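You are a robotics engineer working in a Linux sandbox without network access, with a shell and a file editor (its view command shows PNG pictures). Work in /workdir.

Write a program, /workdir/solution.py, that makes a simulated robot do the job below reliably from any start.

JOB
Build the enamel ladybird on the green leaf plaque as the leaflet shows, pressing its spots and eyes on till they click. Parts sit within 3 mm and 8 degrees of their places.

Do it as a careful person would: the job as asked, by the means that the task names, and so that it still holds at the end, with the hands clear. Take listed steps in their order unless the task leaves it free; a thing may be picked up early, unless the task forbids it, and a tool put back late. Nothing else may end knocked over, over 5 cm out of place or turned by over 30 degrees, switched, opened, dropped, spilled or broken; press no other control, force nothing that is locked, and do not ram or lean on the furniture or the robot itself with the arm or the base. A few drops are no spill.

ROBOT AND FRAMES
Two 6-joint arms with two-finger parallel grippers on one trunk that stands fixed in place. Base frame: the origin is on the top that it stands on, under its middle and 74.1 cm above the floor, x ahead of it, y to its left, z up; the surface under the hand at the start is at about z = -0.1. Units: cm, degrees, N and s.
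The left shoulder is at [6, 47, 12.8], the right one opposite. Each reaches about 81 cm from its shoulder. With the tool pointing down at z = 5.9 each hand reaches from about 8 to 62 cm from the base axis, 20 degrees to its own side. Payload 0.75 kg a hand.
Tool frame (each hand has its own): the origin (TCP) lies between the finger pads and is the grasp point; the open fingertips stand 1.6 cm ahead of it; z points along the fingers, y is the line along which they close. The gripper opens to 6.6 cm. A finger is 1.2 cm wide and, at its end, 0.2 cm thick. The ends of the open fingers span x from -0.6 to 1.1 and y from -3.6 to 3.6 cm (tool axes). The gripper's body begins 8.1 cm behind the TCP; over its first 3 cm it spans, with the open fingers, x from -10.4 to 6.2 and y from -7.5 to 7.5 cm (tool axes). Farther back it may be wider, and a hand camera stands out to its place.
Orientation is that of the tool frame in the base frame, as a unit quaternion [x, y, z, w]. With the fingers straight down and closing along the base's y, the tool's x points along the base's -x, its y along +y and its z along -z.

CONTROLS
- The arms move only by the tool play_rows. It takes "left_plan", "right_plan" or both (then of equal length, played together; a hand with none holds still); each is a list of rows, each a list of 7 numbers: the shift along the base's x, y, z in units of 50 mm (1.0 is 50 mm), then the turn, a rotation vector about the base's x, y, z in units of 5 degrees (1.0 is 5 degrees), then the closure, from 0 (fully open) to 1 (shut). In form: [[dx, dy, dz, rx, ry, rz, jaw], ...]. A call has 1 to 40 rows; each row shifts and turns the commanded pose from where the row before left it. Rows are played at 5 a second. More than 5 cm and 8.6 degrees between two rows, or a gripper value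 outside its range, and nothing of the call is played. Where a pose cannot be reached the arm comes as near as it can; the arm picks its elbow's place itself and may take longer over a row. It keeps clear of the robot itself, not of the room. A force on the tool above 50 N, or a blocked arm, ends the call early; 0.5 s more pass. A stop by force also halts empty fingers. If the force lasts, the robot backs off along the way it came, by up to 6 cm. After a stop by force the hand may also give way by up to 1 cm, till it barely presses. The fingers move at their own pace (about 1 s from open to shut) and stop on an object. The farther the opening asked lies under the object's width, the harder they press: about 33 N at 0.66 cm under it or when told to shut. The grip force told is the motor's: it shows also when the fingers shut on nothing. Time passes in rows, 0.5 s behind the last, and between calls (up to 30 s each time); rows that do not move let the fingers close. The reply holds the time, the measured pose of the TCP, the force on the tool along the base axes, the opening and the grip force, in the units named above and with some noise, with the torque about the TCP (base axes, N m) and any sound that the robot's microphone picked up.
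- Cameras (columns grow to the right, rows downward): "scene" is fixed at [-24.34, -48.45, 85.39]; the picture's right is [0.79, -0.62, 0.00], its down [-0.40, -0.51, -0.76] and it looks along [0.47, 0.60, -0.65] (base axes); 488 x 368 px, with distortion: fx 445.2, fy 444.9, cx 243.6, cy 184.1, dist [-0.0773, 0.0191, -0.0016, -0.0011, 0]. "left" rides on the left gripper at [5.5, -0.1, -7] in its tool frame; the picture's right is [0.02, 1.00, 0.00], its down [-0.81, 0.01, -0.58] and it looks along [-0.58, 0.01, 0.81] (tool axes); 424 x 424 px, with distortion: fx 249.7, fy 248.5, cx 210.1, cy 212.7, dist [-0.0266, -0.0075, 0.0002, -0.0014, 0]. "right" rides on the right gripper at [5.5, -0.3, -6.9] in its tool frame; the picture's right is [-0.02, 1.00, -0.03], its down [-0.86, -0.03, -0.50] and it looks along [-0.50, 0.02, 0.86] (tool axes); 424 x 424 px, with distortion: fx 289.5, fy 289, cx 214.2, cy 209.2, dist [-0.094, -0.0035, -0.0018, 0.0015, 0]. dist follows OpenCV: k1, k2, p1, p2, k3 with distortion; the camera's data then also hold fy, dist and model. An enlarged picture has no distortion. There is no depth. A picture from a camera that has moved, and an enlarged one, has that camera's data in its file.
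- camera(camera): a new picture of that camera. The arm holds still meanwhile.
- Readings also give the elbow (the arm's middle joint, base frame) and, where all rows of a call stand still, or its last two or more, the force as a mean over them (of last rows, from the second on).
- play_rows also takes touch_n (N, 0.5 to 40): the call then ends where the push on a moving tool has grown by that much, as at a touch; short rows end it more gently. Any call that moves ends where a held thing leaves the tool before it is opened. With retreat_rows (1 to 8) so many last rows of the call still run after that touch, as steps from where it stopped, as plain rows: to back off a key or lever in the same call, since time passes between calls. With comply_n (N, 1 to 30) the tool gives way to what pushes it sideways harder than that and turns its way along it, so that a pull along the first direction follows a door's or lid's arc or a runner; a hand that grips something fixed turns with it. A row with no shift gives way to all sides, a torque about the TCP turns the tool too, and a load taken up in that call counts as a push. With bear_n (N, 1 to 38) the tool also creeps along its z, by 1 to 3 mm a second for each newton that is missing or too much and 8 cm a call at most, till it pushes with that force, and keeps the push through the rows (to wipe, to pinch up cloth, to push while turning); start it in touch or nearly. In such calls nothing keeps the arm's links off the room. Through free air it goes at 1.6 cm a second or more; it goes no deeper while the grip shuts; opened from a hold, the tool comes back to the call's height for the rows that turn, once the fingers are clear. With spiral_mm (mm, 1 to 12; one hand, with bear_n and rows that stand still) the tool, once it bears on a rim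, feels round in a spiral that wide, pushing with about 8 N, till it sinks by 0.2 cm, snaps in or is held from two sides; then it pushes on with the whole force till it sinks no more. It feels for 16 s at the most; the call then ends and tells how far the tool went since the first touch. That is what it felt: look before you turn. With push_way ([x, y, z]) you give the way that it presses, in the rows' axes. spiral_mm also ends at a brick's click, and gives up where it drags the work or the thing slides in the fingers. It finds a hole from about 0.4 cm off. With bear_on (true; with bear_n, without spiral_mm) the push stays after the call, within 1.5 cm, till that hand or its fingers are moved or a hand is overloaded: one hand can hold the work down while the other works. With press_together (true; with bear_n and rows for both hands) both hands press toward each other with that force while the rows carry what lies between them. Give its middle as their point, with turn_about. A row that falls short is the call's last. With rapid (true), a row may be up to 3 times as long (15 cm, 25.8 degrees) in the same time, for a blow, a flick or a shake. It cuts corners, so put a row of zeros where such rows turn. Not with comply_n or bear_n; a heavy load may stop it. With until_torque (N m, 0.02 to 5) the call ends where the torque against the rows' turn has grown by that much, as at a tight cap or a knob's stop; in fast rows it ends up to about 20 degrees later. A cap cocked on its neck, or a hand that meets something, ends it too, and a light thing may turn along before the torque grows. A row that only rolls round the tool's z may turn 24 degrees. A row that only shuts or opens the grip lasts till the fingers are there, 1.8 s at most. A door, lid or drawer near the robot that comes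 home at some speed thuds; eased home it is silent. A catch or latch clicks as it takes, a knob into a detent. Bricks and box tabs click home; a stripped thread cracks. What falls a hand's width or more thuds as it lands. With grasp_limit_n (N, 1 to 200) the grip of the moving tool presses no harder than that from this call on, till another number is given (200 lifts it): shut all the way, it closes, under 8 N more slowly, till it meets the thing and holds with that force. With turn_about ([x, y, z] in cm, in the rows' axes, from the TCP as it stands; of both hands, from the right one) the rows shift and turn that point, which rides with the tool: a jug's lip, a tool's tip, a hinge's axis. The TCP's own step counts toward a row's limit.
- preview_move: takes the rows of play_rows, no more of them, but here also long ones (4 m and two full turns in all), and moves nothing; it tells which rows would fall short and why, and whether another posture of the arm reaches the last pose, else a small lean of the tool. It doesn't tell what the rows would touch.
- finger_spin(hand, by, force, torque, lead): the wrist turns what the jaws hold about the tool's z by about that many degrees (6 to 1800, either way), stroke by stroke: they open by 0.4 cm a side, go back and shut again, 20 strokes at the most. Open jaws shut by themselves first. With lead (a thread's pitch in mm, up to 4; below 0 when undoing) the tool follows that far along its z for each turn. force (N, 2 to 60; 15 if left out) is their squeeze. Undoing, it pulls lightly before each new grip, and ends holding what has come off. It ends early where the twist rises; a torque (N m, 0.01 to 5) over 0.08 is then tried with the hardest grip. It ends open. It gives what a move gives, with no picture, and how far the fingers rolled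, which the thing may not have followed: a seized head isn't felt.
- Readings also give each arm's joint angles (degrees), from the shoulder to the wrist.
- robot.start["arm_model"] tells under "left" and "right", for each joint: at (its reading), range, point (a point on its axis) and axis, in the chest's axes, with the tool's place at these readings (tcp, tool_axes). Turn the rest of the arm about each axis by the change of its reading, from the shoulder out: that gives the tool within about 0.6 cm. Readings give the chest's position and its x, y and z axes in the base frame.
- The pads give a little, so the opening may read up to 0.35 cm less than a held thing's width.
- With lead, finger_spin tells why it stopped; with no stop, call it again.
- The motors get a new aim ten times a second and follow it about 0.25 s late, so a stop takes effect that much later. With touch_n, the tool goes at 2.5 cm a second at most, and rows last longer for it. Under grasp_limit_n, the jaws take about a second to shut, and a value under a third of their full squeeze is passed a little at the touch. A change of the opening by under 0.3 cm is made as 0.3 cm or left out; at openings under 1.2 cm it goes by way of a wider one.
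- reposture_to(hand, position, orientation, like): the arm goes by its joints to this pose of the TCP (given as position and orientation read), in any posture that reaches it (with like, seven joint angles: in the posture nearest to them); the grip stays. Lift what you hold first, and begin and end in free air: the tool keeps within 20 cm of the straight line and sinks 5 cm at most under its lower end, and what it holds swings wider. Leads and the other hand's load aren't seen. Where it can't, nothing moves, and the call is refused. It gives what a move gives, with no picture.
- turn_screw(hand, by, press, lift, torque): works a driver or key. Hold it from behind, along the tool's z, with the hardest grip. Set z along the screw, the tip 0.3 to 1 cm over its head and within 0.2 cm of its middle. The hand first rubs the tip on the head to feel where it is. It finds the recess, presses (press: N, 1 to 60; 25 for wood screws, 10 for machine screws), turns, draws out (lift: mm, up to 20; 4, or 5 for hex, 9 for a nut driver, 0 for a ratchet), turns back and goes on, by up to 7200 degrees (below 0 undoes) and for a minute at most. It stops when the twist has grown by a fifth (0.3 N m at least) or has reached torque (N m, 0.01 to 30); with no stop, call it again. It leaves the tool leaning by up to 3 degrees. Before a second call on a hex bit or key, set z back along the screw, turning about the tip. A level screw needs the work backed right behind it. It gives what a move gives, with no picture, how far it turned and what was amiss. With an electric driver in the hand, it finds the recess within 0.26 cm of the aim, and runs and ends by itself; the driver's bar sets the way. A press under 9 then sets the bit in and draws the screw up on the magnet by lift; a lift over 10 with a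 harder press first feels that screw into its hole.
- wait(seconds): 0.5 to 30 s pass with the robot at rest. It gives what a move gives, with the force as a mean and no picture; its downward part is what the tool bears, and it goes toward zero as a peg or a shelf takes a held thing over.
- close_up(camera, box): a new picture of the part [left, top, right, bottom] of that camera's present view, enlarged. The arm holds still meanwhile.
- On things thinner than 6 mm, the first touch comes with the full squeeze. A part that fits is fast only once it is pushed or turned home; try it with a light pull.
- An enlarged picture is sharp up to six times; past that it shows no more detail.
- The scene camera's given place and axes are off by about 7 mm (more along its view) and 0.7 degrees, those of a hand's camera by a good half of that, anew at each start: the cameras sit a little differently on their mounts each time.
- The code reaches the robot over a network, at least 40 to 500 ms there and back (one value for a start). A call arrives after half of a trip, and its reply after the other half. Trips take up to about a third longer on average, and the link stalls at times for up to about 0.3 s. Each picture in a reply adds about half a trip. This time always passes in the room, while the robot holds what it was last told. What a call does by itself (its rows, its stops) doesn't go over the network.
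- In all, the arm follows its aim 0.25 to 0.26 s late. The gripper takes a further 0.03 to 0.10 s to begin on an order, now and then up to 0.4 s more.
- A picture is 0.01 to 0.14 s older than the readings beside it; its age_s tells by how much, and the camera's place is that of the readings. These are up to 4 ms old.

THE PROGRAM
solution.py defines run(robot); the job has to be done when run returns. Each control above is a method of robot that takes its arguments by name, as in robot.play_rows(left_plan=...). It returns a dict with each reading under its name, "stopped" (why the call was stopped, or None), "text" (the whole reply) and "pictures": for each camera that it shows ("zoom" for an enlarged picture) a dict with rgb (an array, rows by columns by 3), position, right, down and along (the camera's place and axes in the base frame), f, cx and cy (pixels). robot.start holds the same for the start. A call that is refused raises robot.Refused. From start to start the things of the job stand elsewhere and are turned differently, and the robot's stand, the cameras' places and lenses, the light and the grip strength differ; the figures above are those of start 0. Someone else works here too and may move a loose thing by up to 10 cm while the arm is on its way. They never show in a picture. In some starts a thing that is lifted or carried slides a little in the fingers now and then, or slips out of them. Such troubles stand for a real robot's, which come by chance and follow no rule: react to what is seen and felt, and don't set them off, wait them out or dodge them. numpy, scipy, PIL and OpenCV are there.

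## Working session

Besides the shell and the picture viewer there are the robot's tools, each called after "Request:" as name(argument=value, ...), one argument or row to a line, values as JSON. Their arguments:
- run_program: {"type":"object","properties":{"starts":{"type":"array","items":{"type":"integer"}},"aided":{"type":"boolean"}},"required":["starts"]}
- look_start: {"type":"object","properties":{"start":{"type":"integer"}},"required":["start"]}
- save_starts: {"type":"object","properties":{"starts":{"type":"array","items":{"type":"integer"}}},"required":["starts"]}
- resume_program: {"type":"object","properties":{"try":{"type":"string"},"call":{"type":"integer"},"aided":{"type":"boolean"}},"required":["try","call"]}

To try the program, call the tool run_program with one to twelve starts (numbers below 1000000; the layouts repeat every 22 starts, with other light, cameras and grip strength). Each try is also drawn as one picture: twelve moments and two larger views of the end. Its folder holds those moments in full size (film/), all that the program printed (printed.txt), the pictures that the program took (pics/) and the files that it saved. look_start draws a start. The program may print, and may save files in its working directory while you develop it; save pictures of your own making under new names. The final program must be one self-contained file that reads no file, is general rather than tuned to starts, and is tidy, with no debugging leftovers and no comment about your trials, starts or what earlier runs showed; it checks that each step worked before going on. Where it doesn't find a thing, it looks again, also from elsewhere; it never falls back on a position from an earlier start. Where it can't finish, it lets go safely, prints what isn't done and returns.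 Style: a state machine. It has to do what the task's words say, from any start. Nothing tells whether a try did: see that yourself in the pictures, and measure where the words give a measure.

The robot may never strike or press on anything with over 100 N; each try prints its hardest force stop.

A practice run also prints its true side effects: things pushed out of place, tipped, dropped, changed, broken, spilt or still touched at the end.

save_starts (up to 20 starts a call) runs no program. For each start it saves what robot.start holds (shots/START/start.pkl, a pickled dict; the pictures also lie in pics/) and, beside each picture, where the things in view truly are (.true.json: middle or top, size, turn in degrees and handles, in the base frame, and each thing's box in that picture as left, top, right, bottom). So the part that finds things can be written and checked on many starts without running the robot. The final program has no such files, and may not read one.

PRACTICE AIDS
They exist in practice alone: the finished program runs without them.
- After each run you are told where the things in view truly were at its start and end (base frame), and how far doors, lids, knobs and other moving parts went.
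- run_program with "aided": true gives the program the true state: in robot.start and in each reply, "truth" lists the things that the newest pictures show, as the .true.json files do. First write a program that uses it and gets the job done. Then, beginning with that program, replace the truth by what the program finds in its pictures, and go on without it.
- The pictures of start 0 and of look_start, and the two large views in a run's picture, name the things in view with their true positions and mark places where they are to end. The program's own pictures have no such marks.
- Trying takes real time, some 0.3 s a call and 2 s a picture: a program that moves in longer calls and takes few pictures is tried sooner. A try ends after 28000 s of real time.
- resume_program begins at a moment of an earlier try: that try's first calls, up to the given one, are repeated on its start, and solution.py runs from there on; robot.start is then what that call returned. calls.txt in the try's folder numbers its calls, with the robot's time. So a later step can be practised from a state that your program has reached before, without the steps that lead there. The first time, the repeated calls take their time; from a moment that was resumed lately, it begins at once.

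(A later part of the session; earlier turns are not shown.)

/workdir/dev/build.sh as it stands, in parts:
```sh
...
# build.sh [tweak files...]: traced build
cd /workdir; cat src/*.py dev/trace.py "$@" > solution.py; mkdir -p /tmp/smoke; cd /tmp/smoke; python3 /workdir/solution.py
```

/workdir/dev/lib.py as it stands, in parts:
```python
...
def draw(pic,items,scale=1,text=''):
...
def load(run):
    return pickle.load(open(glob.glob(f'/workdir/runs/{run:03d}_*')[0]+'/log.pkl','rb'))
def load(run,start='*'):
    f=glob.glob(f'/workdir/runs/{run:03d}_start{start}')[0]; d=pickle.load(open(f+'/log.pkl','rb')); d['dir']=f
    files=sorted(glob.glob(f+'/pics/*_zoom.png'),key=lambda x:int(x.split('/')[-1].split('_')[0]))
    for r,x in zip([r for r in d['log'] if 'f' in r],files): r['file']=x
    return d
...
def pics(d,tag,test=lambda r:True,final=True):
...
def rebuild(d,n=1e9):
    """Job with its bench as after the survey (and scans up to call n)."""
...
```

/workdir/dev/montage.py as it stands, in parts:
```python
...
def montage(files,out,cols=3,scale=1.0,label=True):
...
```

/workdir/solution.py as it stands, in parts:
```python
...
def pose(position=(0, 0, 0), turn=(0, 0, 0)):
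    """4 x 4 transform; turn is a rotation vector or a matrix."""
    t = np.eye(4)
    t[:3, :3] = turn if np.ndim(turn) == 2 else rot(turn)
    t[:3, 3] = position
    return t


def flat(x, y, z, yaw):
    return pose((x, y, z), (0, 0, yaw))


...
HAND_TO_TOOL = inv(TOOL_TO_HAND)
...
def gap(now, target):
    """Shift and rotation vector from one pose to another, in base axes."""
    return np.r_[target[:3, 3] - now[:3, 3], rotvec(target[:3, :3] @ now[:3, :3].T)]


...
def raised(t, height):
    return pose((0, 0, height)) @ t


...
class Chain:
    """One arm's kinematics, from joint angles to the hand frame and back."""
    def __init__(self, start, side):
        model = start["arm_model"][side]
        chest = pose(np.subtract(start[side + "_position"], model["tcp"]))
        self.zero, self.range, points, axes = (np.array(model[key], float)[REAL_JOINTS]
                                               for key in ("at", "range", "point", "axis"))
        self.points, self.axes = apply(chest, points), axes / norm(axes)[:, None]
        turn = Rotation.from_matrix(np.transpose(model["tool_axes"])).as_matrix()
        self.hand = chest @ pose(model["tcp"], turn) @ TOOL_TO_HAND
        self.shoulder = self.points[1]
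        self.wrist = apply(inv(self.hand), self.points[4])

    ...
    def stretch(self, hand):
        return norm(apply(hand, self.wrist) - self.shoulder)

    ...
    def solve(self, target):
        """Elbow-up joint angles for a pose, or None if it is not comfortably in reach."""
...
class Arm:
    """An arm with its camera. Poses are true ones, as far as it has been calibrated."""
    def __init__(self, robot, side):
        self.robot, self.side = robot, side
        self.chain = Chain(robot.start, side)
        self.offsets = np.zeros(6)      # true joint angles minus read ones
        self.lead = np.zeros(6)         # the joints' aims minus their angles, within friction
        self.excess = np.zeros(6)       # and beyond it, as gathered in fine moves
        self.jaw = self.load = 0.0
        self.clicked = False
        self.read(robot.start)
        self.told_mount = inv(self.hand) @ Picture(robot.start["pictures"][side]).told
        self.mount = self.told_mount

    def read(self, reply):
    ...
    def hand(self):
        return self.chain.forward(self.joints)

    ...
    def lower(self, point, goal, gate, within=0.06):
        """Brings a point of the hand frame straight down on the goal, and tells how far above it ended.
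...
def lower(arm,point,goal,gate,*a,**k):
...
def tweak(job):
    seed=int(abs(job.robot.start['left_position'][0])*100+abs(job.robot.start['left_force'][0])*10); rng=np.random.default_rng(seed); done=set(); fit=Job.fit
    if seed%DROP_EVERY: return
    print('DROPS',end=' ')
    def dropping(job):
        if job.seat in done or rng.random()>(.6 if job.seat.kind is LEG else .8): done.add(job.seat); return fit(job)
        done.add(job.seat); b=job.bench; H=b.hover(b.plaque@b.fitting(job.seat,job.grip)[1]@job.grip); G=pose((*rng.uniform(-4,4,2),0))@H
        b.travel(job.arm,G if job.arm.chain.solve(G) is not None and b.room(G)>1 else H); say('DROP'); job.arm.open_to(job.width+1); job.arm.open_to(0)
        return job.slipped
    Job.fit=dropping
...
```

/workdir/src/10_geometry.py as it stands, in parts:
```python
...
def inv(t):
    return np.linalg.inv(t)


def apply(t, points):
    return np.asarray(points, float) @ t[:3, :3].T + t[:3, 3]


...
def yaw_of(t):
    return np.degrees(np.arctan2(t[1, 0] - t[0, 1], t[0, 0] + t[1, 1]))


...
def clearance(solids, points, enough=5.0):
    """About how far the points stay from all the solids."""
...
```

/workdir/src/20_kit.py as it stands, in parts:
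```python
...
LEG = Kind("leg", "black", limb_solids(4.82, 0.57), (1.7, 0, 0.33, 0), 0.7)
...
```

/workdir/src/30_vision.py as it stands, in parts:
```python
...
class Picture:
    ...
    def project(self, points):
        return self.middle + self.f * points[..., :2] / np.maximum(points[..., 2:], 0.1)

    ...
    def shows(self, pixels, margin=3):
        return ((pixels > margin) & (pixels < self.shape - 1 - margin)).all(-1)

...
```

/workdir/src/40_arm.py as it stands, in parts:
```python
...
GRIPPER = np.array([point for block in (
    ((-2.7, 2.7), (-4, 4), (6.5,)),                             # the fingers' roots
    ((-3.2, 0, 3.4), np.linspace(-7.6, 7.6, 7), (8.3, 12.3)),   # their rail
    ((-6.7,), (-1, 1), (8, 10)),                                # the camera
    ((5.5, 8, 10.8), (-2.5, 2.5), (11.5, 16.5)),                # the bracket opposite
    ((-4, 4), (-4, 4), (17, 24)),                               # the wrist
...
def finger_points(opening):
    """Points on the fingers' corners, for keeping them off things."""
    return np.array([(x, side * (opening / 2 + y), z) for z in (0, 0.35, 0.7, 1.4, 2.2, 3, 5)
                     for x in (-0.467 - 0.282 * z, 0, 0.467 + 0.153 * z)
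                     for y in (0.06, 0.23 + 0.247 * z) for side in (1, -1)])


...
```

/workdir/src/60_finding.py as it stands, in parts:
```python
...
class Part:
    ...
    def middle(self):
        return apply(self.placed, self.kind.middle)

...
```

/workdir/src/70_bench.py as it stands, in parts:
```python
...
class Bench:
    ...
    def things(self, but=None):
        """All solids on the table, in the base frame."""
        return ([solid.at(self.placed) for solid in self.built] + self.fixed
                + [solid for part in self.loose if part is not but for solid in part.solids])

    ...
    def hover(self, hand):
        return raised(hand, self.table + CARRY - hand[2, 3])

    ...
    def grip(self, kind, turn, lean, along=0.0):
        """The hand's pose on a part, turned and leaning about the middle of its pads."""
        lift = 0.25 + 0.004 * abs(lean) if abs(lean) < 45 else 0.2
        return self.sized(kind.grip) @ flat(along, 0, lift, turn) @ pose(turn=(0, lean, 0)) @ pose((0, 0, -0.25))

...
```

```bash
cd /workdir && cat dev/montage.py; sed -n 1,8p runs/018_start110/trace.txt | cut -c1-900 | tail -3; sed -n 160,170p runs/018_start110/trace.txt | cut -c1-200; cd dev; python3 - <<'E'
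import cv2,glob,numpy as np
fs=[glob.glob(f'/workdir/runs/018_start110/ov/{n:04d}*')[0] for n in (484,487,501,507,511,512)]
ims=[cv2.imread(f) for f in fs]
cv2.imwrite('/workdir/view/m.png',np.vstack([np.hstack(ims[:3]),np.hstack(ims[3:])]))
E
sed -n 1308,1318p /workdir/runs/018_start115/calls.txt | cut -c1-400
```

```text
import sys,cv2,numpy as np
def montage(files,out,cols=3,scale=1.0,label=True):
    ims=[]
    for f in files:
        im=cv2.imread(f) if isinstance(f,str) else f
        if scale!=1: im=cv2.resize(im,None,fx=scale,fy=scale,interpolation=cv2.INTER_CUBIC if scale>1 else cv2.INTER_AREA)
        else: im=im.copy()
        if label and isinstance(f,str): cv2.putText(im,f.split('/')[-1][:-4],(4,14),0,0.45,(0,255,255),1)
        ims.append(im)
    h=max(i.shape[0] for i in ims); w=max(i.shape[1] for i in ims)
    rows=(len(ims)+cols-1)//cols
    M=np.zeros((rows*h,cols*w,3),np.uint8)
    for k,i in enumerate(ims):
        r,c=divmod(k,cols); M[r*h:r*h+i.shape[0],c*w:c*w+i.shape[1]]=i
    cv2.imwrite(out,M)
if __name__=='__main__':
    montage(sys.argv[4:],sys.argv[1],int(sys.argv[2]),float(sys.argv[3]))
   2 ['collar 44,-2 1.89', 'eye 27,43 1.87', 'eye 37,-5 1.83', 'feeler 35,34 1.66', 'feeler 50,33 1.60', 'head 33,-9 1.81', 'left wing case 28,1 1.86', 'leg 47,53 1.83', 'leg 58,49 1.81', 'leg 43,35 1.79', 'leg 56,39 1.79', 'leg 41,43 1.76', 'leg 41,46 1.69', 'right wing case 21,-11 1.68', 'spot 41,-13 1.93', 'spot 27,37 1.92', 'spot 42,29 1.92', 'spot 51,-3 1.90', 'spot 16,39 1.81', 'spot 45,-13 1.71']
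[103] 157s choose (0, 'leg')
   left [47.09 52.71  0.32] yaw -4 grip 0 lean -0 None
  #451 _sight_plaque sup 0.83/572 x [ 0.03 -0.02 -0.   -0.08]
  #452 check sup 0.97/178 x [-0.08  0.    0.07 -0.74  1.46 -0.66]
[451] 469s tick_off (6, 'feeler')
[451] 469s choose (7, 'feeler')
   left [35.46 33.8   0.32] yaw -30 grip 180 lean -0 [42.27 45.85]
[451] 469s pick (7, 'feeler')
  #455 _sight_loose sup 0.66/163 x [-0.03  0.03  0.    0.67]
  #458 _sight_loose sup 0.59/209 x [ 0.    0.   -0.02 -0.61]
  lower gate 1.00: 8@183 7@146 6@123 8@104 3@85 1@65 3@48 4@31 2@12 1@-2 turned [ 0.02  0.02 -0.39] stretch 34
  #468 _sight_loose sup 0.68/219 x [ 0.04 -0.06 -0.01 -0.13]
  jaws 0.00 -> 0.55 [-0.02  0.03 -0.02 -0.05  0.01 -0.19]
1308 1929.1 s play_rows
1309 1929.3 s close_up
1310 1930.4 s play_rows
1311 1931.4 s play_rows
1312 1932.3 s play_rows
1313 1933.2 s play_rows
1314 1934.2 s play_rows
1315 1935.1 s play_rows
1316 1936.0 s play_rows
1317 1937.4 s play_rows
1318 1937.7 s close_up
```

View /workdir/view/m.png

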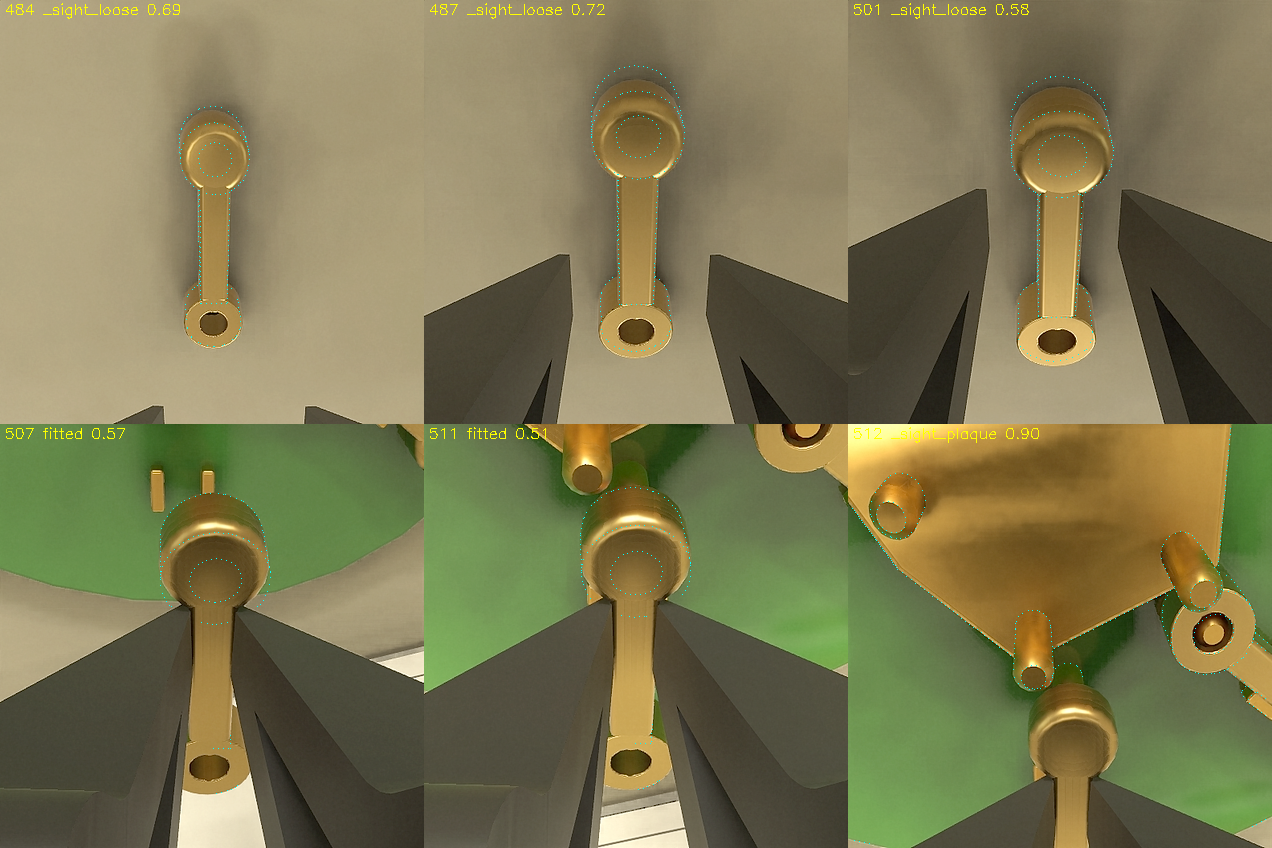

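```bash
cd /workdir && cat src/*.py > solution.py && cat >> solution.py <<'E'

def run(robot):
    arm=Arm(robot,'left'); print(robot.start['text'][:900])
    r=robot.play_rows(left_plan=[[0,0,-0.05,0,0,0,0.55]]); print(r['text'][:900]); arm.read(r)
    r=robot.preview_move(left_plan=[[0,0,-0.3,0,0,0,0.55]]); print(r['text'], [k for k in r])
    now=arm.hand@HAND_TO_TOOL
    for x,y in((20,42),(18,45),(22,47),(17,36),(12,33),(8,33)):
      for lean in (-12,0,12):
        s=''
        for yaw in range(-180,180,45):
            h=flat(x,y,0.3,yaw)@pose(turn=(0,lean,0))
            if arm.chain.solve(h) is None: s+='-'; continue
            a=raised(h,8)@HAND_TO_TOOL; up=raised(now,7)
            rows=[list(gap(p,q)/5)+[0.55] for p,q in((now,up),(up,a),(a,h@HAND_TO_TOOL))]
            t=robot.preview_move(left_plan=[[float(v) for v in r] for r in rows])['text']
            s+='X' if 'short' in t and 'no row' not in t.lower() else '.'
            open('pv.txt','a').write(f'{x} {y} {lean} {yaw} {arm.chain.solve(h).round()} {arm.chain.stretch(h):.0f} {t}\n')
        print(x,y,lean,s)
E
```

```text
(no output)
```

Request:
resume_program(
  try="018_start115",
  call=1310,
  aided=true,
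)

```text
start 115: the program crashed; ended at 1931 s after 0 calls; force stops 0; side effects: none; picture: runs/019_start115/film.png
truly, at the start (base frame, cm): leaf plaque middle [36.9, 13.0, 1.8], turned -86.0 degrees; ladybird leg middle [34.8, 44.4, 0.5], turned -1.0 degrees; ladybird leg middle [33.5, 38.8, 0.5], turned -8.0 degrees; ladybird leg middle [34.6, 34.4, 0.5], turned 20.0 degrees; ladybird leg middle [48.8, 46.8, 0.5], turned -35.0 degrees; ladybird leg middle [43.9, 42.5, 0.5], turned 8.0 degrees; ladybird leg middle [47.1, 35.3, 0.5], turned -7.0 degrees; ladybird feeler middle [36.2, 27.9, 0.5], turned -7.0 degrees; ladybird feeler middle [47.8, 30.0, 0.5], turned 27.0 degrees; right wing case middle [28.0, -9.4, 0.5], turned -101.0 degrees; left wing case middle [24.7, -18.2, 0.5], turned -68.0 degrees; ladybird collar middle [44.6, -8.4, 0.5], turned -49.0 degrees; ladybird head middle [42.3, -25.0, 0.5], turned -125.0 degrees; ladybird spot middle [45.3, -2.7, 0.7], turned 79.0 degrees; ladybird spot middle [11.8, 31.2, 0.7], turned 83.0 degrees; ladybird spot middle [10.9, 24.4, 0.7], turned 105.0 degrees
truly, at the end (base frame, cm): leaf plaque middle [36.9, 13.1, 1.8], turned -86.0 degrees; ladybird leg middle [34.6, 6.2, 1.4], turned -87.0 degrees; ladybird leg middle [38.0, 19.3, 1.4], turned 66.0 degrees; ladybird leg middle [33.8, 19.7, 1.4], turned 93.0 degrees; ladybird leg middle [29.5, 18.3, 1.4], turned 123.0 degrees; ladybird leg middle [38.7, 7.1, 1.4], turned -59.0 degrees; ladybird leg middle [30.2, 7.0, 1.4], turned -116.0 degrees; ladybird feeler middle [45.6, 16.0, 1.4], turned 32.0 degrees; ladybird feeler middle [45.9, 11.3, 1.4], turned -25.0 degrees; right wing case middle [33.5, 10.1, 2.5], turned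 -86.0 degrees; left wing case middle [33.1, 15.7, 2.5], turned -87.0 degrees; ladybird collar middle [40.0, 13.4, 2.5], turned -87.0 degrees; ladybird head middle [43.0, 13.5, 2.5], turned -85.0 degrees; ladybird spot middle [36.6, 11.2, 3.8], turned 52.0 degrees; ladybird spot middle [29.5, 14.3, 3.8], turned 84.0 degrees; ladybird spot middle [36.3, 15.0, 3.8], turned 78.0 degrees
Traceback (most recent call last):
  File "solution.py", line 1842, in run
    arm=Arm(robot,'left'); print(robot.start['text'][:900])
  File "solution.py", line 637, in __init__
    self.told_mount = inv(self.hand) @ Picture(robot.start["pictures"][side]).told
                                               ~~~~~~~~~~~~~~~~~~~~~~~^^^^^^
KeyError: 'left'
```

```bash
cd /workdir && sed -i 's/self.told_mount = inv(self.hand) @ Picture(robot.start\["pictures"\]\[side\]).told/self.told_mount = np.eye(4)/' solution.py && python3 - <<'E'
import pickle
d=pickle.load(open('/workdir/runs/018_start115/log.pkl','rb'))
s=open('/workdir/solution.py').read()
st={k:d['start'][k] for k in('arm_model','left_position')}
s=s.replace("self.chain = Chain(robot.start, side)",f"self.chain = Chain({st!r}, side)")
open('/workdir/solution.py','w').write(s)
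E
```

```text
(no output)
```

Request:
resume_program(
  try="018_start115",
  call=1310,
  aided=true,
)

```text
start 115: the program ran to its end; ended at 1964 s after 134 calls; force stops 0; side effects: none; picture: runs/020_start115/film.png
truly, at the start (base frame, cm): leaf plaque middle [36.9, 13.0, 1.8], turned -86.0 degrees; ladybird leg middle [34.8, 44.4, 0.5], turned -1.0 degrees; ladybird leg middle [33.5, 38.8, 0.5], turned -8.0 degrees; ladybird leg middle [34.6, 34.4, 0.5], turned 20.0 degrees; ladybird leg middle [48.8, 46.8, 0.5], turned -35.0 degrees; ladybird leg middle [43.9, 42.5, 0.5], turned 8.0 degrees; ladybird leg middle [47.1, 35.3, 0.5], turned -7.0 degrees; ladybird feeler middle [36.2, 27.9, 0.5], turned -7.0 degrees; ladybird feeler middle [47.8, 30.0, 0.5], turned 27.0 degrees; right wing case middle [28.0, -9.4, 0.5], turned -101.0 degrees; left wing case middle [24.7, -18.2, 0.5], turned -68.0 degrees; ladybird collar middle [44.6, -8.4, 0.5], turned -49.0 degrees; ladybird head middle [42.3, -25.0, 0.5], turned -125.0 degrees; ladybird spot middle [45.3, -2.7, 0.7], turned 79.0 degrees; ladybird spot middle [11.8, 31.2, 0.7], turned 83.0 degrees; ladybird spot middle [10.9, 24.4, 0.7], turned 105.0 degrees
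truly, at the end (base frame, cm): leaf plaque middle [36.9, 13.1, 1.8], turned -86.0 degrees; ladybird leg middle [34.6, 6.2, 1.4], turned -87.0 degrees; ladybird leg middle [33.8, 19.7, 1.4], turned 93.0 degrees; ladybird leg middle [29.5, 18.3, 1.4], turned 123.0 degrees; ladybird leg middle [38.7, 7.1, 1.4], turned -59.0 degrees; ladybird leg middle [30.2, 7.0, 1.4], turned -116.0 degrees; ladybird feeler middle [45.9, 11.3, 1.4], turned -25.0 degrees; right wing case middle [33.5, 10.1, 2.5], turned -86.0 degrees; left wing case middle [33.1, 15.7, 2.5], turned -87.0 degrees; ladybird collar middle [40.0, 13.4, 2.5], turned -87.0 degrees; ladybird head middle [43.0, 13.5, 2.5], turned -85.0 degrees; ladybird spot middle [36.6, 11.2, 3.8], turned 52.0 degrees; ladybird spot middle [29.5, 14.3, 3.8], turned 84.0 degrees; ladybird spot middle [36.3, 15.0, 3.8], turned 78.0 degrees; ladybird spot middle [32.8, 15.3, 3.8], turned 67.0 degrees; ladybird spot middle [29.7, 11.0, 3.8], turned 75.0 degrees
t: 1930.4
left_position: [19.96, 41.45, 3.73]
left_orientation: [0.488, 0.866, 0.036, -0.102]
left_force: [1.4, -2.5, 3.9]
left_moment: [0.01, 0.09, 0.03]
left_gripper_width: 3.01
left_grip_force: 0.0
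left_joint angles: [27.7, -17.6, 0.0, 149.4, -5.2, 60.1, -28.2]
left_elbow: [3.0, 48.6, 43.21]
left hand out of reach, approached as far as the arm can: row 1 (row 1: the arm would meet the robot's body; short by 0.4 cm and 0.0 degrees)
right_position: [28.05, -44.08, 25.19]
right_orientation: [-0.022, 1.0, -0.002, 0.014]
right_force: [4.0, 2.4, 2.1]
right_moment: [-0.06, -0.12, -0.08]
right_gripper_width: 3.4
right_grip_force: 0.1
right_joint angles: [8.0, -26.7, 0.0, 111.2, -0.4, 94.0, 5.4]
right_elbow: [-2.11, -48.11, 42.3]
left joints allow a turn about the tool's z of: [0.0, -80.0]
chest position: [-0.0, 0.0, 12.8]
chest axes: [[1.0, 0.0, 0.0], [0.0, 1.0, 0.0], [0.0, 0.0, 1.0]]
t: 1931.4
left_position: [19.96, 41.45, 3.73]
left_orientation: [0.488, 0.866, 0.036, -0.102]
left_force: [0.9, -0.7, 4.0]
left_moment: [0.01, 0.13, 0.01]
left_gripper_width: 3.01
left_grip_force: 0.0
left_joint angles: [27.7, -17.6, 0.0, 149.4, -5.2, 60.1, -28.2]
left_elbow: [3.0, 48.6, 43.21]
right_position: [28.05, -44.08, 25.19]
right_orientation: [-0.022, 1.0, -0.002, 0.014]
right_force: [4.0, 1.0, 1.3]
right_moment: [-0.02, -0.1, -0.06]
right_gripper_width: 3.4
right_grip_force: 0.0
right_joint angles: [8.0, -26.7, 0.0, 111.2, -0.4, 94.0, 5.4]
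right_elbow: [-2.11, -48.11, 42.3]
left joints allow a turn about the tool's z of: [0.0, -80.0]
chest position: [-0.0, 0.0, 12.8]
chest axes: [[1.0, 0.0, 0.0], [0.0, 1.0, 0.0], [0.0, 0.0, 1.0]]
left hand would fall short: row 1 (row 1: the arm would meet the robot's body; short by 1.5 cm and 0.0 degrees; no clear posture reaches the last pose from here; it does with the tool turned by [-8.0, 13.0, 3.0] degrees about the base axes) ['stopped', 'text', 'left hand would fall short', 'truth', 'pictures']
20 42 -12 -XXXXXXX
20 42 0 XXXX.XXX
20 42 12 XXX..XXX
18 45 -12 -XXXXXXX
18 45 0 -XXXXXXX
18 45 12 -XXXXXXX
22 47 -12 -..XXX.X
22 47 0 -X.....X
22 47 12 -X.....X
17 36 -12 XXXXXX.-
17 36 0 XXX.XXX-
17 36 12 XX...XX-
12 33 -12 .XXXX...
12 33 0 XX..XX.X
12 33 12 X....XXX
8 33 -12 XXXXXX-.
8 33 0 XX.XXX-X
8 33 12 XX..XXXX
```

```bash
cd /workdir && cut -c1-210 runs/020_start115/pv.txt | sed 's/left hand would fall short: //; s/the arm would meet the //' | awk 'NR%4==0' | head -40
```

```text
20 42 -12 0 [ 27. -35. 164.  -8.  40.  33.] 14 row 3 (row 3: robot's body; short by 2.9 cm and 0.0 degrees; no clear posture reaches the last pose from here; i
20 42 0 -180 [  20.  -25.  158.   -0.   47. -160.] 17 row 3 (row 3: robot's body; short by 0.6 cm and 0.0 degrees; no clear posture reaches the last pose from 
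20 42 0 0 [ 19. -24. 157.   0.  47.  19.] 18 every row is in reach
20 42 12 -180 [  28.  -36.  165.   -9.   41. -145.] 14 row 3 (row 3: robot's body; short by 6.4 cm and 0.0 degrees; no clear posture reaches the last pose from
20 42 12 0 [ 15. -14. 150.   4.  55.  12.] 21 every row is in reach
18 45 -12 -135 [  -4.  -23.  158.   10.   55. -145.] 18 row 3 (row 3: robot's body; short by 7.8 cm and 0.0 degrees; no clear posture reaches the last pose fro
18 45 -12 45 [ 29. -37. 165. -15.  49.  84.] 14 row 2, 3 (row 2: robot's body; short by 0.3 cm and 8.0 degrees; no clear posture reaches the last pose from her
18 45 0 -90 [ 11. -32. 162.  -0.  50. -79.] 15 row 3 (row 3: robot's body; short by 8.0 cm and 0.0 degrees; no clear posture reaches the last pose from here)
18 45 0 90 [  8. -32. 162.   0.  50.  98.] 15 row 3 (row 3: robot's body; short by 7.9 cm and 0.0 degrees; no clear posture reaches the last pose from here)
18 45 12 -45 [ 19. -20. 156.  -6.  56. -22.] 19 row 3 (row 3: robot's body; short by 8.0 cm and 0.0 degrees; no clear posture reaches the last pose from here)
18 45 12 135 [ -9. -42. 168.  13.  48. 118.] 12 row 2, 3 (row 2: robot's body; short by 1.4 cm and 49.0 degrees; no clear posture reaches the last pose from he
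22 47 -12 0 [ -0. -32. 163.  -0.  37.  -0.] 15 row 3 (row 3: robot's body; short by 0.7 cm and 0.0 degrees; no clear posture reaches the last pose from here; i
22 47 0 -135 [   1.  -22.  156.   -0.   47. -134.] 18 row 3 (row 3: robot's body; short by 1.1 cm and 0.0 degrees; another posture of the arm reaches the last 
22 47 0 45 [ -1. -22. 155.   0.  46.  44.] 19 every row is in reach
22 47 12 -90 [ 17. -19. 155. -15.  49. -63.] 19 every row is in reach
22 47 12 90 [-17. -19. 155.  15.  49.  63.] 19 every row is in reach
17 36 -12 -90 [ 31. -29. 161.  15.  42. -70.] 16 row 3 (row 3: robot's body; short by 4.4 cm and 0.0 degrees; no clear posture reaches the last pose from here;
17 36 -12 90 [ 54. -15. 151.  -9.  54. 150.] 21 every row is in reach
17 36 0 -45 [ 45. -23. 156.  -0.  47.  -0.] 18 every row is in reach
17 36 12 -180 [  60.  -29.  162.  -16.   43. -109.] 15 row 3 (row 3: robot's body; short by 5.0 cm and 0.0 degrees; no clear posture reaches the last pose from
17 36 12 0 [ 35. -14. 150.   8.  54.  29.] 21 every row is in reach
12 33 -12 -135 [ 50. -25. 159.  17.  46. -96.] 17 row 3 (row 3: robot's body; short by 3.8 cm and 0.0 degrees; no clear posture reaches the last pose from here
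12 33 -12 45 [ 80. -18. 154. -12.  52. 133.] 19 every row is in reach
12 33 0 -135 [ 68. -24. 157.  -0.  47. -67.] 18 row 3 (row 3: robot's body; short by 2.4 cm and 0.0 degrees; no clear posture reaches the last pose from here; 
12 33 0 45 [ 66. -24. 157.   0.  47. 111.] 18 row 3 (row 3: robot's body; short by 3.0 cm and 0.0 degrees; no clear posture reaches the last pose from here; it
12 33 12 -135 [ 81. -17. 153. -12.  52. -45.] 20 every row is in reach
12 33 12 45 [ 49. -25. 159.  17.  47.  82.] 17 row 3 (row 3: robot's body; short by 4.3 cm and 0.0 degrees; no clear posture reaches the last pose from here; i
8 33 -12 -135 [ 65. -31. 163.  16.  46. -81.] 15 row 3 (row 3: robot's body; short by 5.6 cm and 0.0 degrees; no clear posture reaches the last pose from here;
8 33 -12 45 [ 94. -19. 154. -10.  54. 145.] 19 row 3 (row 3: robot's body; short by 4.0 cm and 0.0 degrees; no clear posture reaches the last pose from here; i
8 33 0 -90 [ 82. -26. 158.  -0.  48.  -8.] 17 every row is in reach
8 33 0 135 [  82.  -27.  159.   -0.   48. -143.] 17 row 3 (row 3: robot's body; short by 3.2 cm and 0.0 degrees; no clear posture reaches the last pose from he
8 33 12 -45 [ 73. -16. 152.   7.  55.  23.] 20 every row is in reach
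8 33 12 135 [  97.  -35.  165.  -14.   44. -118.] 14 row 3 (row 3: robot's body; short by 5.1 cm and 0.0 degrees; no clear posture reaches the last pose from h
```

```bash
cd /workdir && sed -n 6p runs/018_start109/trace.txt | cut -c1-900; grep -A3 "search" runs/018_start109/trace.txt | head -5 | cut -c1-600; for s in 110 112 117; do echo == $s; sed -n 6p runs/018_start$s/trace.txt | cut -c1-900; grep -B2 -A3 "s search" runs/018_start$s/trace.txt | cut -c1-500; done
```

```text
[53] 84s survey (0, 'leg')
[350] 439s search (5, 'leg')
   2 ['collar 34,-11 1.88', 'eye 37,-3 1.90', 'eye 27,36 1.89', 'eye 34,27 1.62', 'feeler 51,32 1.71', 'head 40,-10 1.83', 'left wing case 31,-19 1.91', 'leg 60,33 1.79', 'right wing case 20,-10 1.62', 'spot 47,-9 1.94', 'spot 17,20 1.93', 'spot 49,-15 1.93', 'spot 20,30 1.93', 'spot 40,-22 1.93', 'spot 39,66 1.54', 'spot 21,41 1.49']
[381] 489s choose (5, 'leg')
[381] 489s search (5, 'leg')
   2 ['collar 34,-11 1.88', 'eye 37,-3 1.90', 'eye 27,36 1.89', 'eye 34,27 1.62', 'feeler 51,32 1.71', 'head 40,-10 1.83', 'left wing case 31,-19 1.91', 'leg 60,33 1.79', 'right wing case 20,-10 1.62', 'spot 47,-9 1.94', 'spot 17,20 1.93', 'spot 49,-15 1.93', 'spot 20,30 1.93', 'spot 40,-22 1.93', 'spot 39,66 1.54', 'spot 21,41 1.49']
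== 110
   2 ['collar 44,-2 1.89', 'eye 27,43 1.87', 'eye 37,-5 1.83', 'feeler 35,34 1.66', 'feeler 50,33 1.60', 'head 33,-9 1.81', 'left wing case 28,1 1.86', 'leg 47,53 1.83', 'leg 58,49 1.81', 'leg 43,35 1.79', 'leg 56,39 1.79', 'leg 41,43 1.76', 'leg 41,46 1.69', 'right wing case 21,-11 1.68', 'spot 41,-13 1.93', 'spot 27,37 1.92', 'spot 42,29 1.92', 'spot 51,-3 1.90', 'spot 16,39 1.81', 'spot 45,-13 1.71']
[2009] 2058s tick_off (16, 'spot')
[2009] 2058s choose (17, 'spot')
[2009] 2059s search (17, 'spot')
   2 ['eye 27,43 1.87', 'eye 37,-5 1.87', 'spot 17,39 1.89']
[2043] 2098s choose (17, 'spot')
   left [16.53 39.16  0.51] yaw 0 grip 0 lean 24 [41.9 46. ]
== 112
   2 ['collar 44,-5 1.95', 'eye 32,39 1.80', 'eye 41,-14 1.72', 'eye 36,-21 1.46', 'feeler 39,35 1.77', 'feeler 41,51 1.69', 'left wing case 32,-14 1.72', 'leg 54,36 1.76', 'leg 41,42 1.73', 'leg 50,40 1.72', 'leg 56,44 1.70', 'leg 52,31 1.68', 'leg 39,47 1.62', 'right wing case 26,-4 1.91', 'spot 45,-14 1.94', 'spot 50,-0 1.93', 'spot 57,-16 1.92', 'spot 27,44 1.89', 'spot 33,42 1.83', 'spot 26,36 1.80']
[840] 795s tick_off (10, 'collar')
[840] 795s choose (11, 'head')
[840] 795s search (11, 'head')
   2 ['eye 32,39 1.80', 'eye 41,-14 1.72', 'eye 36,-21 1.46', 'head 37,-4 1.79', 'spot 45,-14 1.94', 'spot 50,-0 1.93', 'spot 57,-16 1.92', 'spot 27,44 1.89', 'spot 33,42 1.83', 'spot 26,36 1.80']
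[856] 814s choose (11, 'head')
   right [36.73 -4.43  0.55] yaw 57 grip 90 lean -0 [16.  0.]
== 117
[53] 87s survey (0, 'leg')
[523] 539s tick_off (7, 'feeler')
[523] 539s choose (8, 'left wing case')
[523] 539s search (8, 'left wing case')
   2 ['collar 44,-3 1.90', 'eye 31,43 1.92', 'eye 20,46 1.91', 'eye 29,-17 1.50', 'head 34,-17 1.70', 'left wing case 25,-11 1.87', 'right wing case 23,2 1.82', 'spot 49,-4 1.79', 'spot 49,-17 1.78', 'spot 27,40 1.72', 'spot 42,-17 1.65', 'spot 20,36 1.48']
[538] 556s choose (8, 'left wing case')
   right [ 25.18 -11.     0.23] yaw 164 grip 0 lean -0 [16.75 -7.64]
--
[1395] 1883s tick_off (16, 'spot')
[1395] 1883s choose (17, 'spot')
[1395] 1883s search (17, 'spot')
   2 ['eye 31,43 1.92', 'eye 20,46 1.91', 'eye 29,-17 1.50', 'spot 35,-2 1.94']
[1411] 1899s choose (17, 'spot')
   right [35.33 -2.04  0.38] yaw 30 grip 30 lean -12 [16.05  0.03]
```

View /workdir/runs/018_start109/film/11_1000s.png

```text
The path /workdir/runs/018_start109/film/11_1000s.png does not exist. Please provide a valid path.
```

```bash
cd /workdir/dev && cat > t8.py <<'E'
from lib import *
d=load(18,109); job=rebuild(d); b=job.bench
for s in b.fixed[6:]: print(s.points.round(1).tolist())
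q=[q for q in b.loose if q.kind is LEG and q.middle[0]>59][0]; print(q.middle,yaw_of(q.pose))
for turn in (0,180):
  for lean in (0,18,-18,36,-36,-48,48):
    for along in (0,):
        g=b.grip(LEG,turn,lean,along); hand=q.pose@g; arm=b.left
        print(turn,lean,along,hand[:3,3],f'yaw {yaw_of(hand):.0f} stretch {arm.chain.stretch(hand):.1f} {arm.chain.stretch(b.hover(hand)):.1f}',arm.chain.solve(hand),'room',[round(clearance(b.fixed,apply(t,GRIPPER)),1) for t in(hand,b.hover(hand))],round(clearance(b.things(q),apply(hand,finger_points(2.1))),2))
ims=[]
for p in pics(d,'view',lambda r:r['state']=='survey'):
    u=p.project(apply(inv(p.camera),q.middle))
    if p.shows(u): ims.append(draw(p,[(b.fixed[6:7],inv(p.camera)),(q.solids,inv(p.camera))],1,str(p.n)))
f=sorted(glob.glob(d['dir']+'/film/*.png'))[-1]
montage(ims[:2]+[cv2.imread(f)[:,60:580]],'/workdir/view/m.png',3)
E
python3 t8.py
```

```text
[[50.7, -12.3, -0.6], [70.2, -14.4, -0.6], [74.8, 28.3, -0.6], [55.2, 30.4, -0.6], [68.2, -14.2, 29.6], [70.2, -14.4, 29.6], [74.8, 28.3, 29.6], [72.8, 28.5, 29.6]]
[[43.6, -63.8, -0.6], [63.4, -66.0, -0.6], [66.0, -42.3, -0.6], [46.2, -40.1, -0.6], [61.4, -65.7, 29.4], [63.4, -66.0, 29.4], [66.0, -42.3, 29.4], [64.0, -42.1, 29.4]]
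[60.37  33.074 -0.156] 9.293990948148227
0 0 0 [59.79  32.979 -0.314] yaw 9 stretch 56.5 58.0 [14.513 48.877 53.588  0.016 77.578 23.76 ] room [np.float64(-3.4), np.float64(-0.3)] 0.12
0 18 0 [59.714 32.966 -0.23 ] yaw 9 stretch 62.4 63.7 None room [np.float64(-3.3), np.float64(-2.8)] 0.53
0 -18 0 [59.867 32.991 -0.23 ] yaw 9 stretch 50.4 52.0 [ 17.626  36.417  78.734 -10.624  49.225  32.722] room [np.float64(-1.3), np.float64(2.2)] 0.23
0 36 0 [59.645 32.955 -0.122] yaw 9 stretch 67.7 68.6 None room [np.float64(-3.0), np.float64(-2.4)] 0.95
0 -36 0 [59.935 33.003 -0.122] yaw 9 stretch 44.7 46.0 [ 21.168  30.513  96.114 -40.572  27.241  62.695] room [np.float64(0.4), np.float64(3.9)] 0.14
0 -48 0 [59.974 33.009 -0.281] yaw 9 stretch 41.6 42.5 [ 23.545  30.304 104.537 -85.053  23.844 107.923] room [np.float64(1.1), np.float64(4.8)] 0.32
0 48 0 [59.607 32.949 -0.281] yaw 9 stretch 70.7 71.2 None room [np.float64(-3.3), np.float64(-2.7)] 1.22
180 0 0 [59.79  32.979 -0.314] yaw -171 stretch 56.1 57.6 [  14.706   47.724   55.781   -0.022   76.459 -156.038] room [np.float64(-3.4), np.float64(-0.1)] 0.29
180 18 0 [59.867 32.991 -0.23 ] yaw -171 stretch 49.9 51.5 [  17.857   35.811   80.153  -10.903   48.393 -146.76 ] room [np.float64(-1.2), np.float64(2.2)] 0.23
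180 -18 0 [59.714 32.966 -0.23 ] yaw -171 stretch 62.0 63.3 None room [np.float64(-3.3), np.float64(-2.8)] 0.69
180 36 0 [59.935 33.003 -0.122] yaw -171 stretch 44.3 45.6 [  21.415   30.33    97.118  -41.953   26.717 -115.629] room [np.float64(0.4), np.float64(3.9)] 0.28
180 -36 0 [59.645 32.955 -0.122] yaw -171 stretch 67.4 68.3 None room [np.float64(-3.0), np.float64(-2.4)] 1.09
180 -48 0 [59.607 32.949 -0.281] yaw -171 stretch 70.4 71.0 None room [np.float64(-3.3), np.float64(-2.7)] 1.33
180 48 0 [59.974 33.009 -0.281] yaw -171 stretch 41.3 42.1 [ 23.778  30.418 105.267 -87.015  23.979 -69.786] room [np.float64(1.1), np.float64(4.8)] 0.2
```

View /workdir/view/m.png

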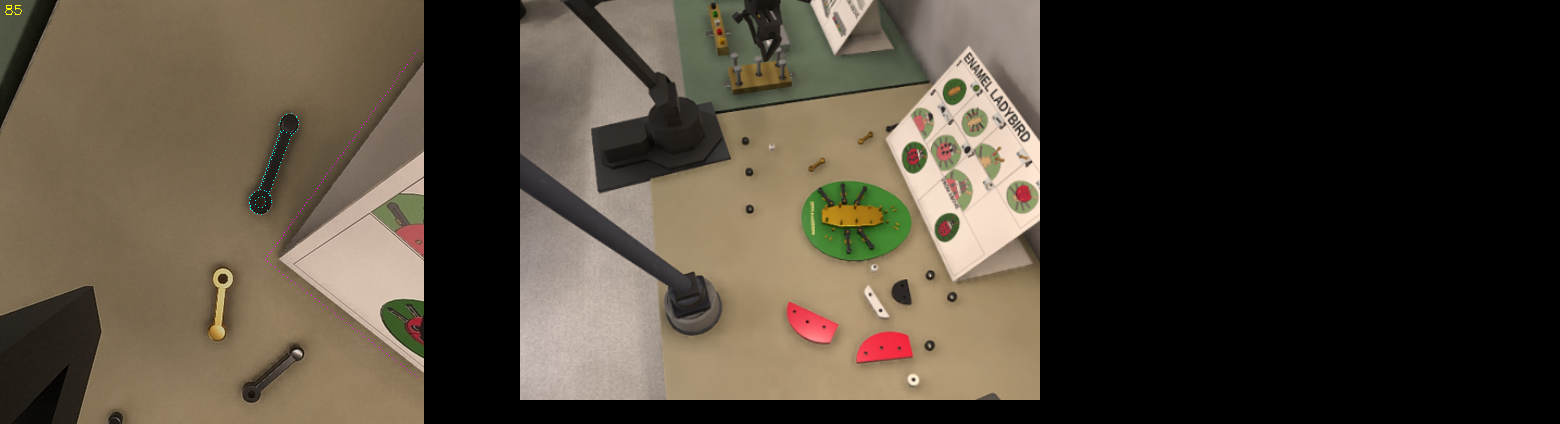

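```bash
cd /workdir && grep -n -B16 -A14 "s press_top" runs/018_start117/trace.txt | cut -c1-190 | head -64; echo; grep -n -B16 -A12 "s press_top" runs/018_start110/trace.txt | cut -c1-190 | head -34
```

```text
322-  #907 fitted sup 0.95/91 x [ 0.04 -0.03  0.02  0.56  1.08  0.  ]
323-  #908 _sight_plaque sup 0.73/359 x [-0.05 -0.01 -0.07  0.07]
324-  lower gate 0.52: 11@142 9@106 28@60 19@59 6@45 10@47 5@45 6@45 7@42 2@30 2@14 1@6 6@4 turned [ 0.08  0.09 -0.49] stretch 42
325-[920] 976s press (12, 'spot')
326-  push 8 [-0.04  0.03 -0.01] [-3.6  2.9 10.7] 1.94
327-  push 12 [ 0.03 -0.   -0.01] [ 1.7 -1.7 15.7] 1.94
328-  push 16 [ 0.    0.03 -0.02] [-4.4  2.5 17.7] 1.94
329-  push 20 [ 0.03  0.01 -0.05] [ 1.8 -2.9 21.9] 1.94
330-  push 24 [-0.02  0.01 -0.19] [ 2.4 -3.5 22.1] 1.94
331-  push 28 [-0.02  0.01 -0.17] [ 6.7 -5.9 25.6] 1.94
332-  push 0 [-0.05 -0.04  0.04] [-0.1 -2.5 -0.2] 1.94
333-[927] 1032s release (12, 'spot')
334-  jaws 2.82 -> 2.84 [ 0.08  0.11 -0.02  0.3  -0.2  -0.17]
335-[930] 1037s check (12, 'spot')
336-  #933 _sight_plaque sup 0.66/699 x [ 0.07  0.   -0.14 -0.05]
337-  #934 check sup 0.85/146 x [-0.03  0.02  0.23  0.59 -1.76 -0.61]
338:[933] 1040s press_top (12, 'spot')
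339-  jaws 0.00 -> 0.0 [-0.11  0.04 -0.05 -0.04  0.11  0.27]
340-  lower gate 0.60: 25@152 19@114 4@86 5@67 7@51 5@37 3@14 5@-1 turned [ 0.01  0.05 -0.76] stretch 42
341-  push 8 [-0.03  0.02 -0.11] [ 3.5 -0.2 13.7] 0.0
342-  push 12 [-0.   -0.   -0.01] [ 0.3  0.7 14.6] 0.0
343-  push 16 [-0.04  0.    0.01] [-1.   1.3 18.1] 0.0
344-  push 20 [-0.03 -0.02 -0.02] [ 0.6 -0.6 22.5] 0.0
345-  push 24 [0. 0. 0.] [ 0.6 -0.3 25.5] 0.0
346-  push 28 [ 0.01 -0.01 -0.01] [ 2.9 -1.3 27.9] 0.0
347-  SOUND 950 heard: snap
348-  push 32 [ 0.05  0.05 -0.1 ] [ 1.3  1.1 32. ] 0.0
349-  push 0 [ 0.   -0.01  0.  ] [-1.1  2.7  3. ] 0.0
350-[953] 1111s check (12, 'spot')
351-  #956 _sight_plaque sup 0.68/706 x [-0.02 -0.02 -0.11 -0.06]
352-  #957 check sup 0.82/148 x [-0.04  0.01  0.13  0.54 -1.96 -0.48]
--
367-  #982 fitted sup 0.90/92 x [ 0.06 -0.03  0.04  0.4  -1.23  0.  ]
368-  #983 _sight_plaque sup 0.77/423 x [ 0.02  0.02 -0.06 -0.05]
369-  lower gate 0.52: 8@139 2@101 13@71 18@60 7@56 7@56 3@53 3@50 4@41 4@39 4@37 6@26 7@21 6@14 8@8 9@6 9@6 10@6 11@4 turned [ 0.16  0.17 -0.07] stretch 39
370-[1001] 1171s press (13, 'spot')
371-  push 8 [ 0.    0.01 -0.  ] [-5.   5.3 12.8] 1.96
372-  push 12 [ 0.01 -0.   -0.01] [-0.7  1.  16.3] 1.96
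373-  push 16 [-0.   -0.   -0.05] [-0.4 -1.3 20.3] 1.94
374-  push 20 [ 0.    0.02 -0.11] [-0.9  1.3 19. ] 1.94
375-  push 24 [-0.04  0.03 -0.17] [-0.9  0.2 21. ] 1.94
376-  push 28 [ 0.    0.05 -0.17] [ 1.  -1.7 22.2] 1.94
377-  push 0 [-0.05 -0.    0.07] [-4.5  2.3 -2. ] 1.94
378-[1008] 1220s release (13, 'spot')
379-  jaws 2.82 -> 2.84 [-0.01 -0.   -0.    0.    0.01 -0.  ]
380-[1011] 1224s check (13, 'spot')
381-  #1014 _sight_plaque sup 0.72/693 x [ 0.    0.   -0.07  0.16]
382-  #1015 check sup 0.79/146 x [-0.02  0.01  0.22  0.72 -2.31  0.15]
383:[1014] 1226s press_top (13, 'spot')
384-  jaws 0.00 -> 0.0 [ 0.02  0.07 -0.02  0.05 -0.1   0.2 ]
385-  lower gate 0.60: 10@154 10@110 13@81 20@50 18@25 6@9 25@8 14@4 turned [ 0.44  0.5  -0.04] stretch 39
386-  push 8 [-0.23  0.26 -0.21] [ 3.9 -2.8  2.4] 0.0
387-  push 12 [-0.01  0.01 -0.01] [ 3.4 -1.3  5.7] 0.0
388-  push 16 [-0.01 -0.01 -0.01] [ 4.2 -2.4 10.1] 0.0
389-  push 20 [ 0. -0. -0.] [ 5.1 -2.8 13.1] 0.0
390-  push 24 [-0.03 -0.02 -0.01] [ 6.6 -5.  17. ] 0.0
391-  push 28 [-0.01  0.   -0.  ] [ 2.9 -1.5 19.1] 0.0
392-  push 32 [-0.    0.   -0.01] [-0.1  1.  24.2] 0.0
393-  push 36 [-0.03  0.02 -0.01] [ 1.3 -0.7 27.3] 0.0
394-  SOUND 1033 heard: snap
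395-  push 40 [ 0.07 -0.01 -0.08] [ 2.8 -2.  27.7] 0.0
396-  push 0 [-0.2   0.01  0.07] [ 0.5  0.4 -2.5] 0.0
397-[1036] 1300s check (13, 'spot')
--

568-  #1641 fitted sup 0.89/91 x [ 0.04  0.    0.03  0.03  0.23 -0.  ]
569-  #1641 fitted sup 0.87/93 x [ 0.02  0.    0.06  0.5  -1.02  0.  ]
570-  #1642 _sight_plaque sup 0.79/308 x [-0.02  0.04 -0.04 -0.01]
571-  lower gate 0.45: 13@133 8@104 9@78 15@57 14@57 4@56 15@56 2@56 6@51 2@40 5@40 3@26 1@13 3@8 2@6 3@7 3@7 4@5 3@5 3@5 4@5 turned [-0.15 -0.16 -0.04] stretch 47
572-[1662] 1620s press (12, 'spot')
573-  push 8 [ 0.01 -0.   -0.  ] [ 2.2 -0.7 14.3] 1.75
574-  push 12 [-0.    0.   -0.01] [-1.2  1.1 15.7] 1.75
575-  push 16 [ 0.01 -0.01 -0.06] [ 5.  -2.8 20.2] 1.75
576-  push 20 [-0.07  0.06 -0.2 ] [-1.4  1.1 21. ] 1.75
577-  push 24 [-0.05  0.06 -0.32] [ 0.1  0.8 19.2] 1.78
578-  push 0 [-0.01  0.    0.04] [1.  0.9 1.8] 1.78
579-[1668] 1656s release (12, 'spot')
580-  jaws 2.58 -> 2.57 [-0.05  0.04  0.    0.14  0.12 -0.06]
581-[1671] 1659s check (12, 'spot')
582-  #1674 _sight_plaque sup 0.78/631 x [-0.01 -0.01 -0.01 -0.06]
583-  #1675 check sup 0.81/139 x [ 0.01  0.02  0.2  -0.99 -2.22 -0.97]
584:[1674] 1660s press_top (12, 'spot')
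585-  jaws 0.00 -> 0.0 [-0.02  0.02 -0.05 -0.15 -0.17 -0.01]
586-  lower gate 0.60: 12@187 12@145 13@104 12@82 16@52 9@33 5@22 11@14 11@13 7@4 turned [ 0.3   0.4  -0.17] stretch 48
587-  push 8 [-0.1   0.08 -0.24] [ 2.7 -2.1  7.4] 0.0
588-  push 12 [-0.    0.   -0.02] [ 4.2 -4.2 11.4] 0.0
589-  push 16 [-0. -0.  0.] [ 4.3 -4.8 15.4] 0.0
590-  push 20 [-0.03  0.02 -0.  ] [ 0.9 -1.8 16.5] 0.0
591-  push 24 [-0.01  0.01 -0.01] [ 0.6 -1.7 20.6] 0.0
592-  push 28 [ 0.01 -0.01 -0.  ] [ 4.  -3.8 24.1] 0.0
593-  SOUND 1693 heard: snap
594-  push 32 [ 0.   0.  -0.1] [ 0.3 -0.8 23.6] 0.0
595-  push 0 [-0.11  0.1   0.03] [-3.7  1.7 -0.8] 0.0
596-[1696] 1709s check (12, 'spot')
```

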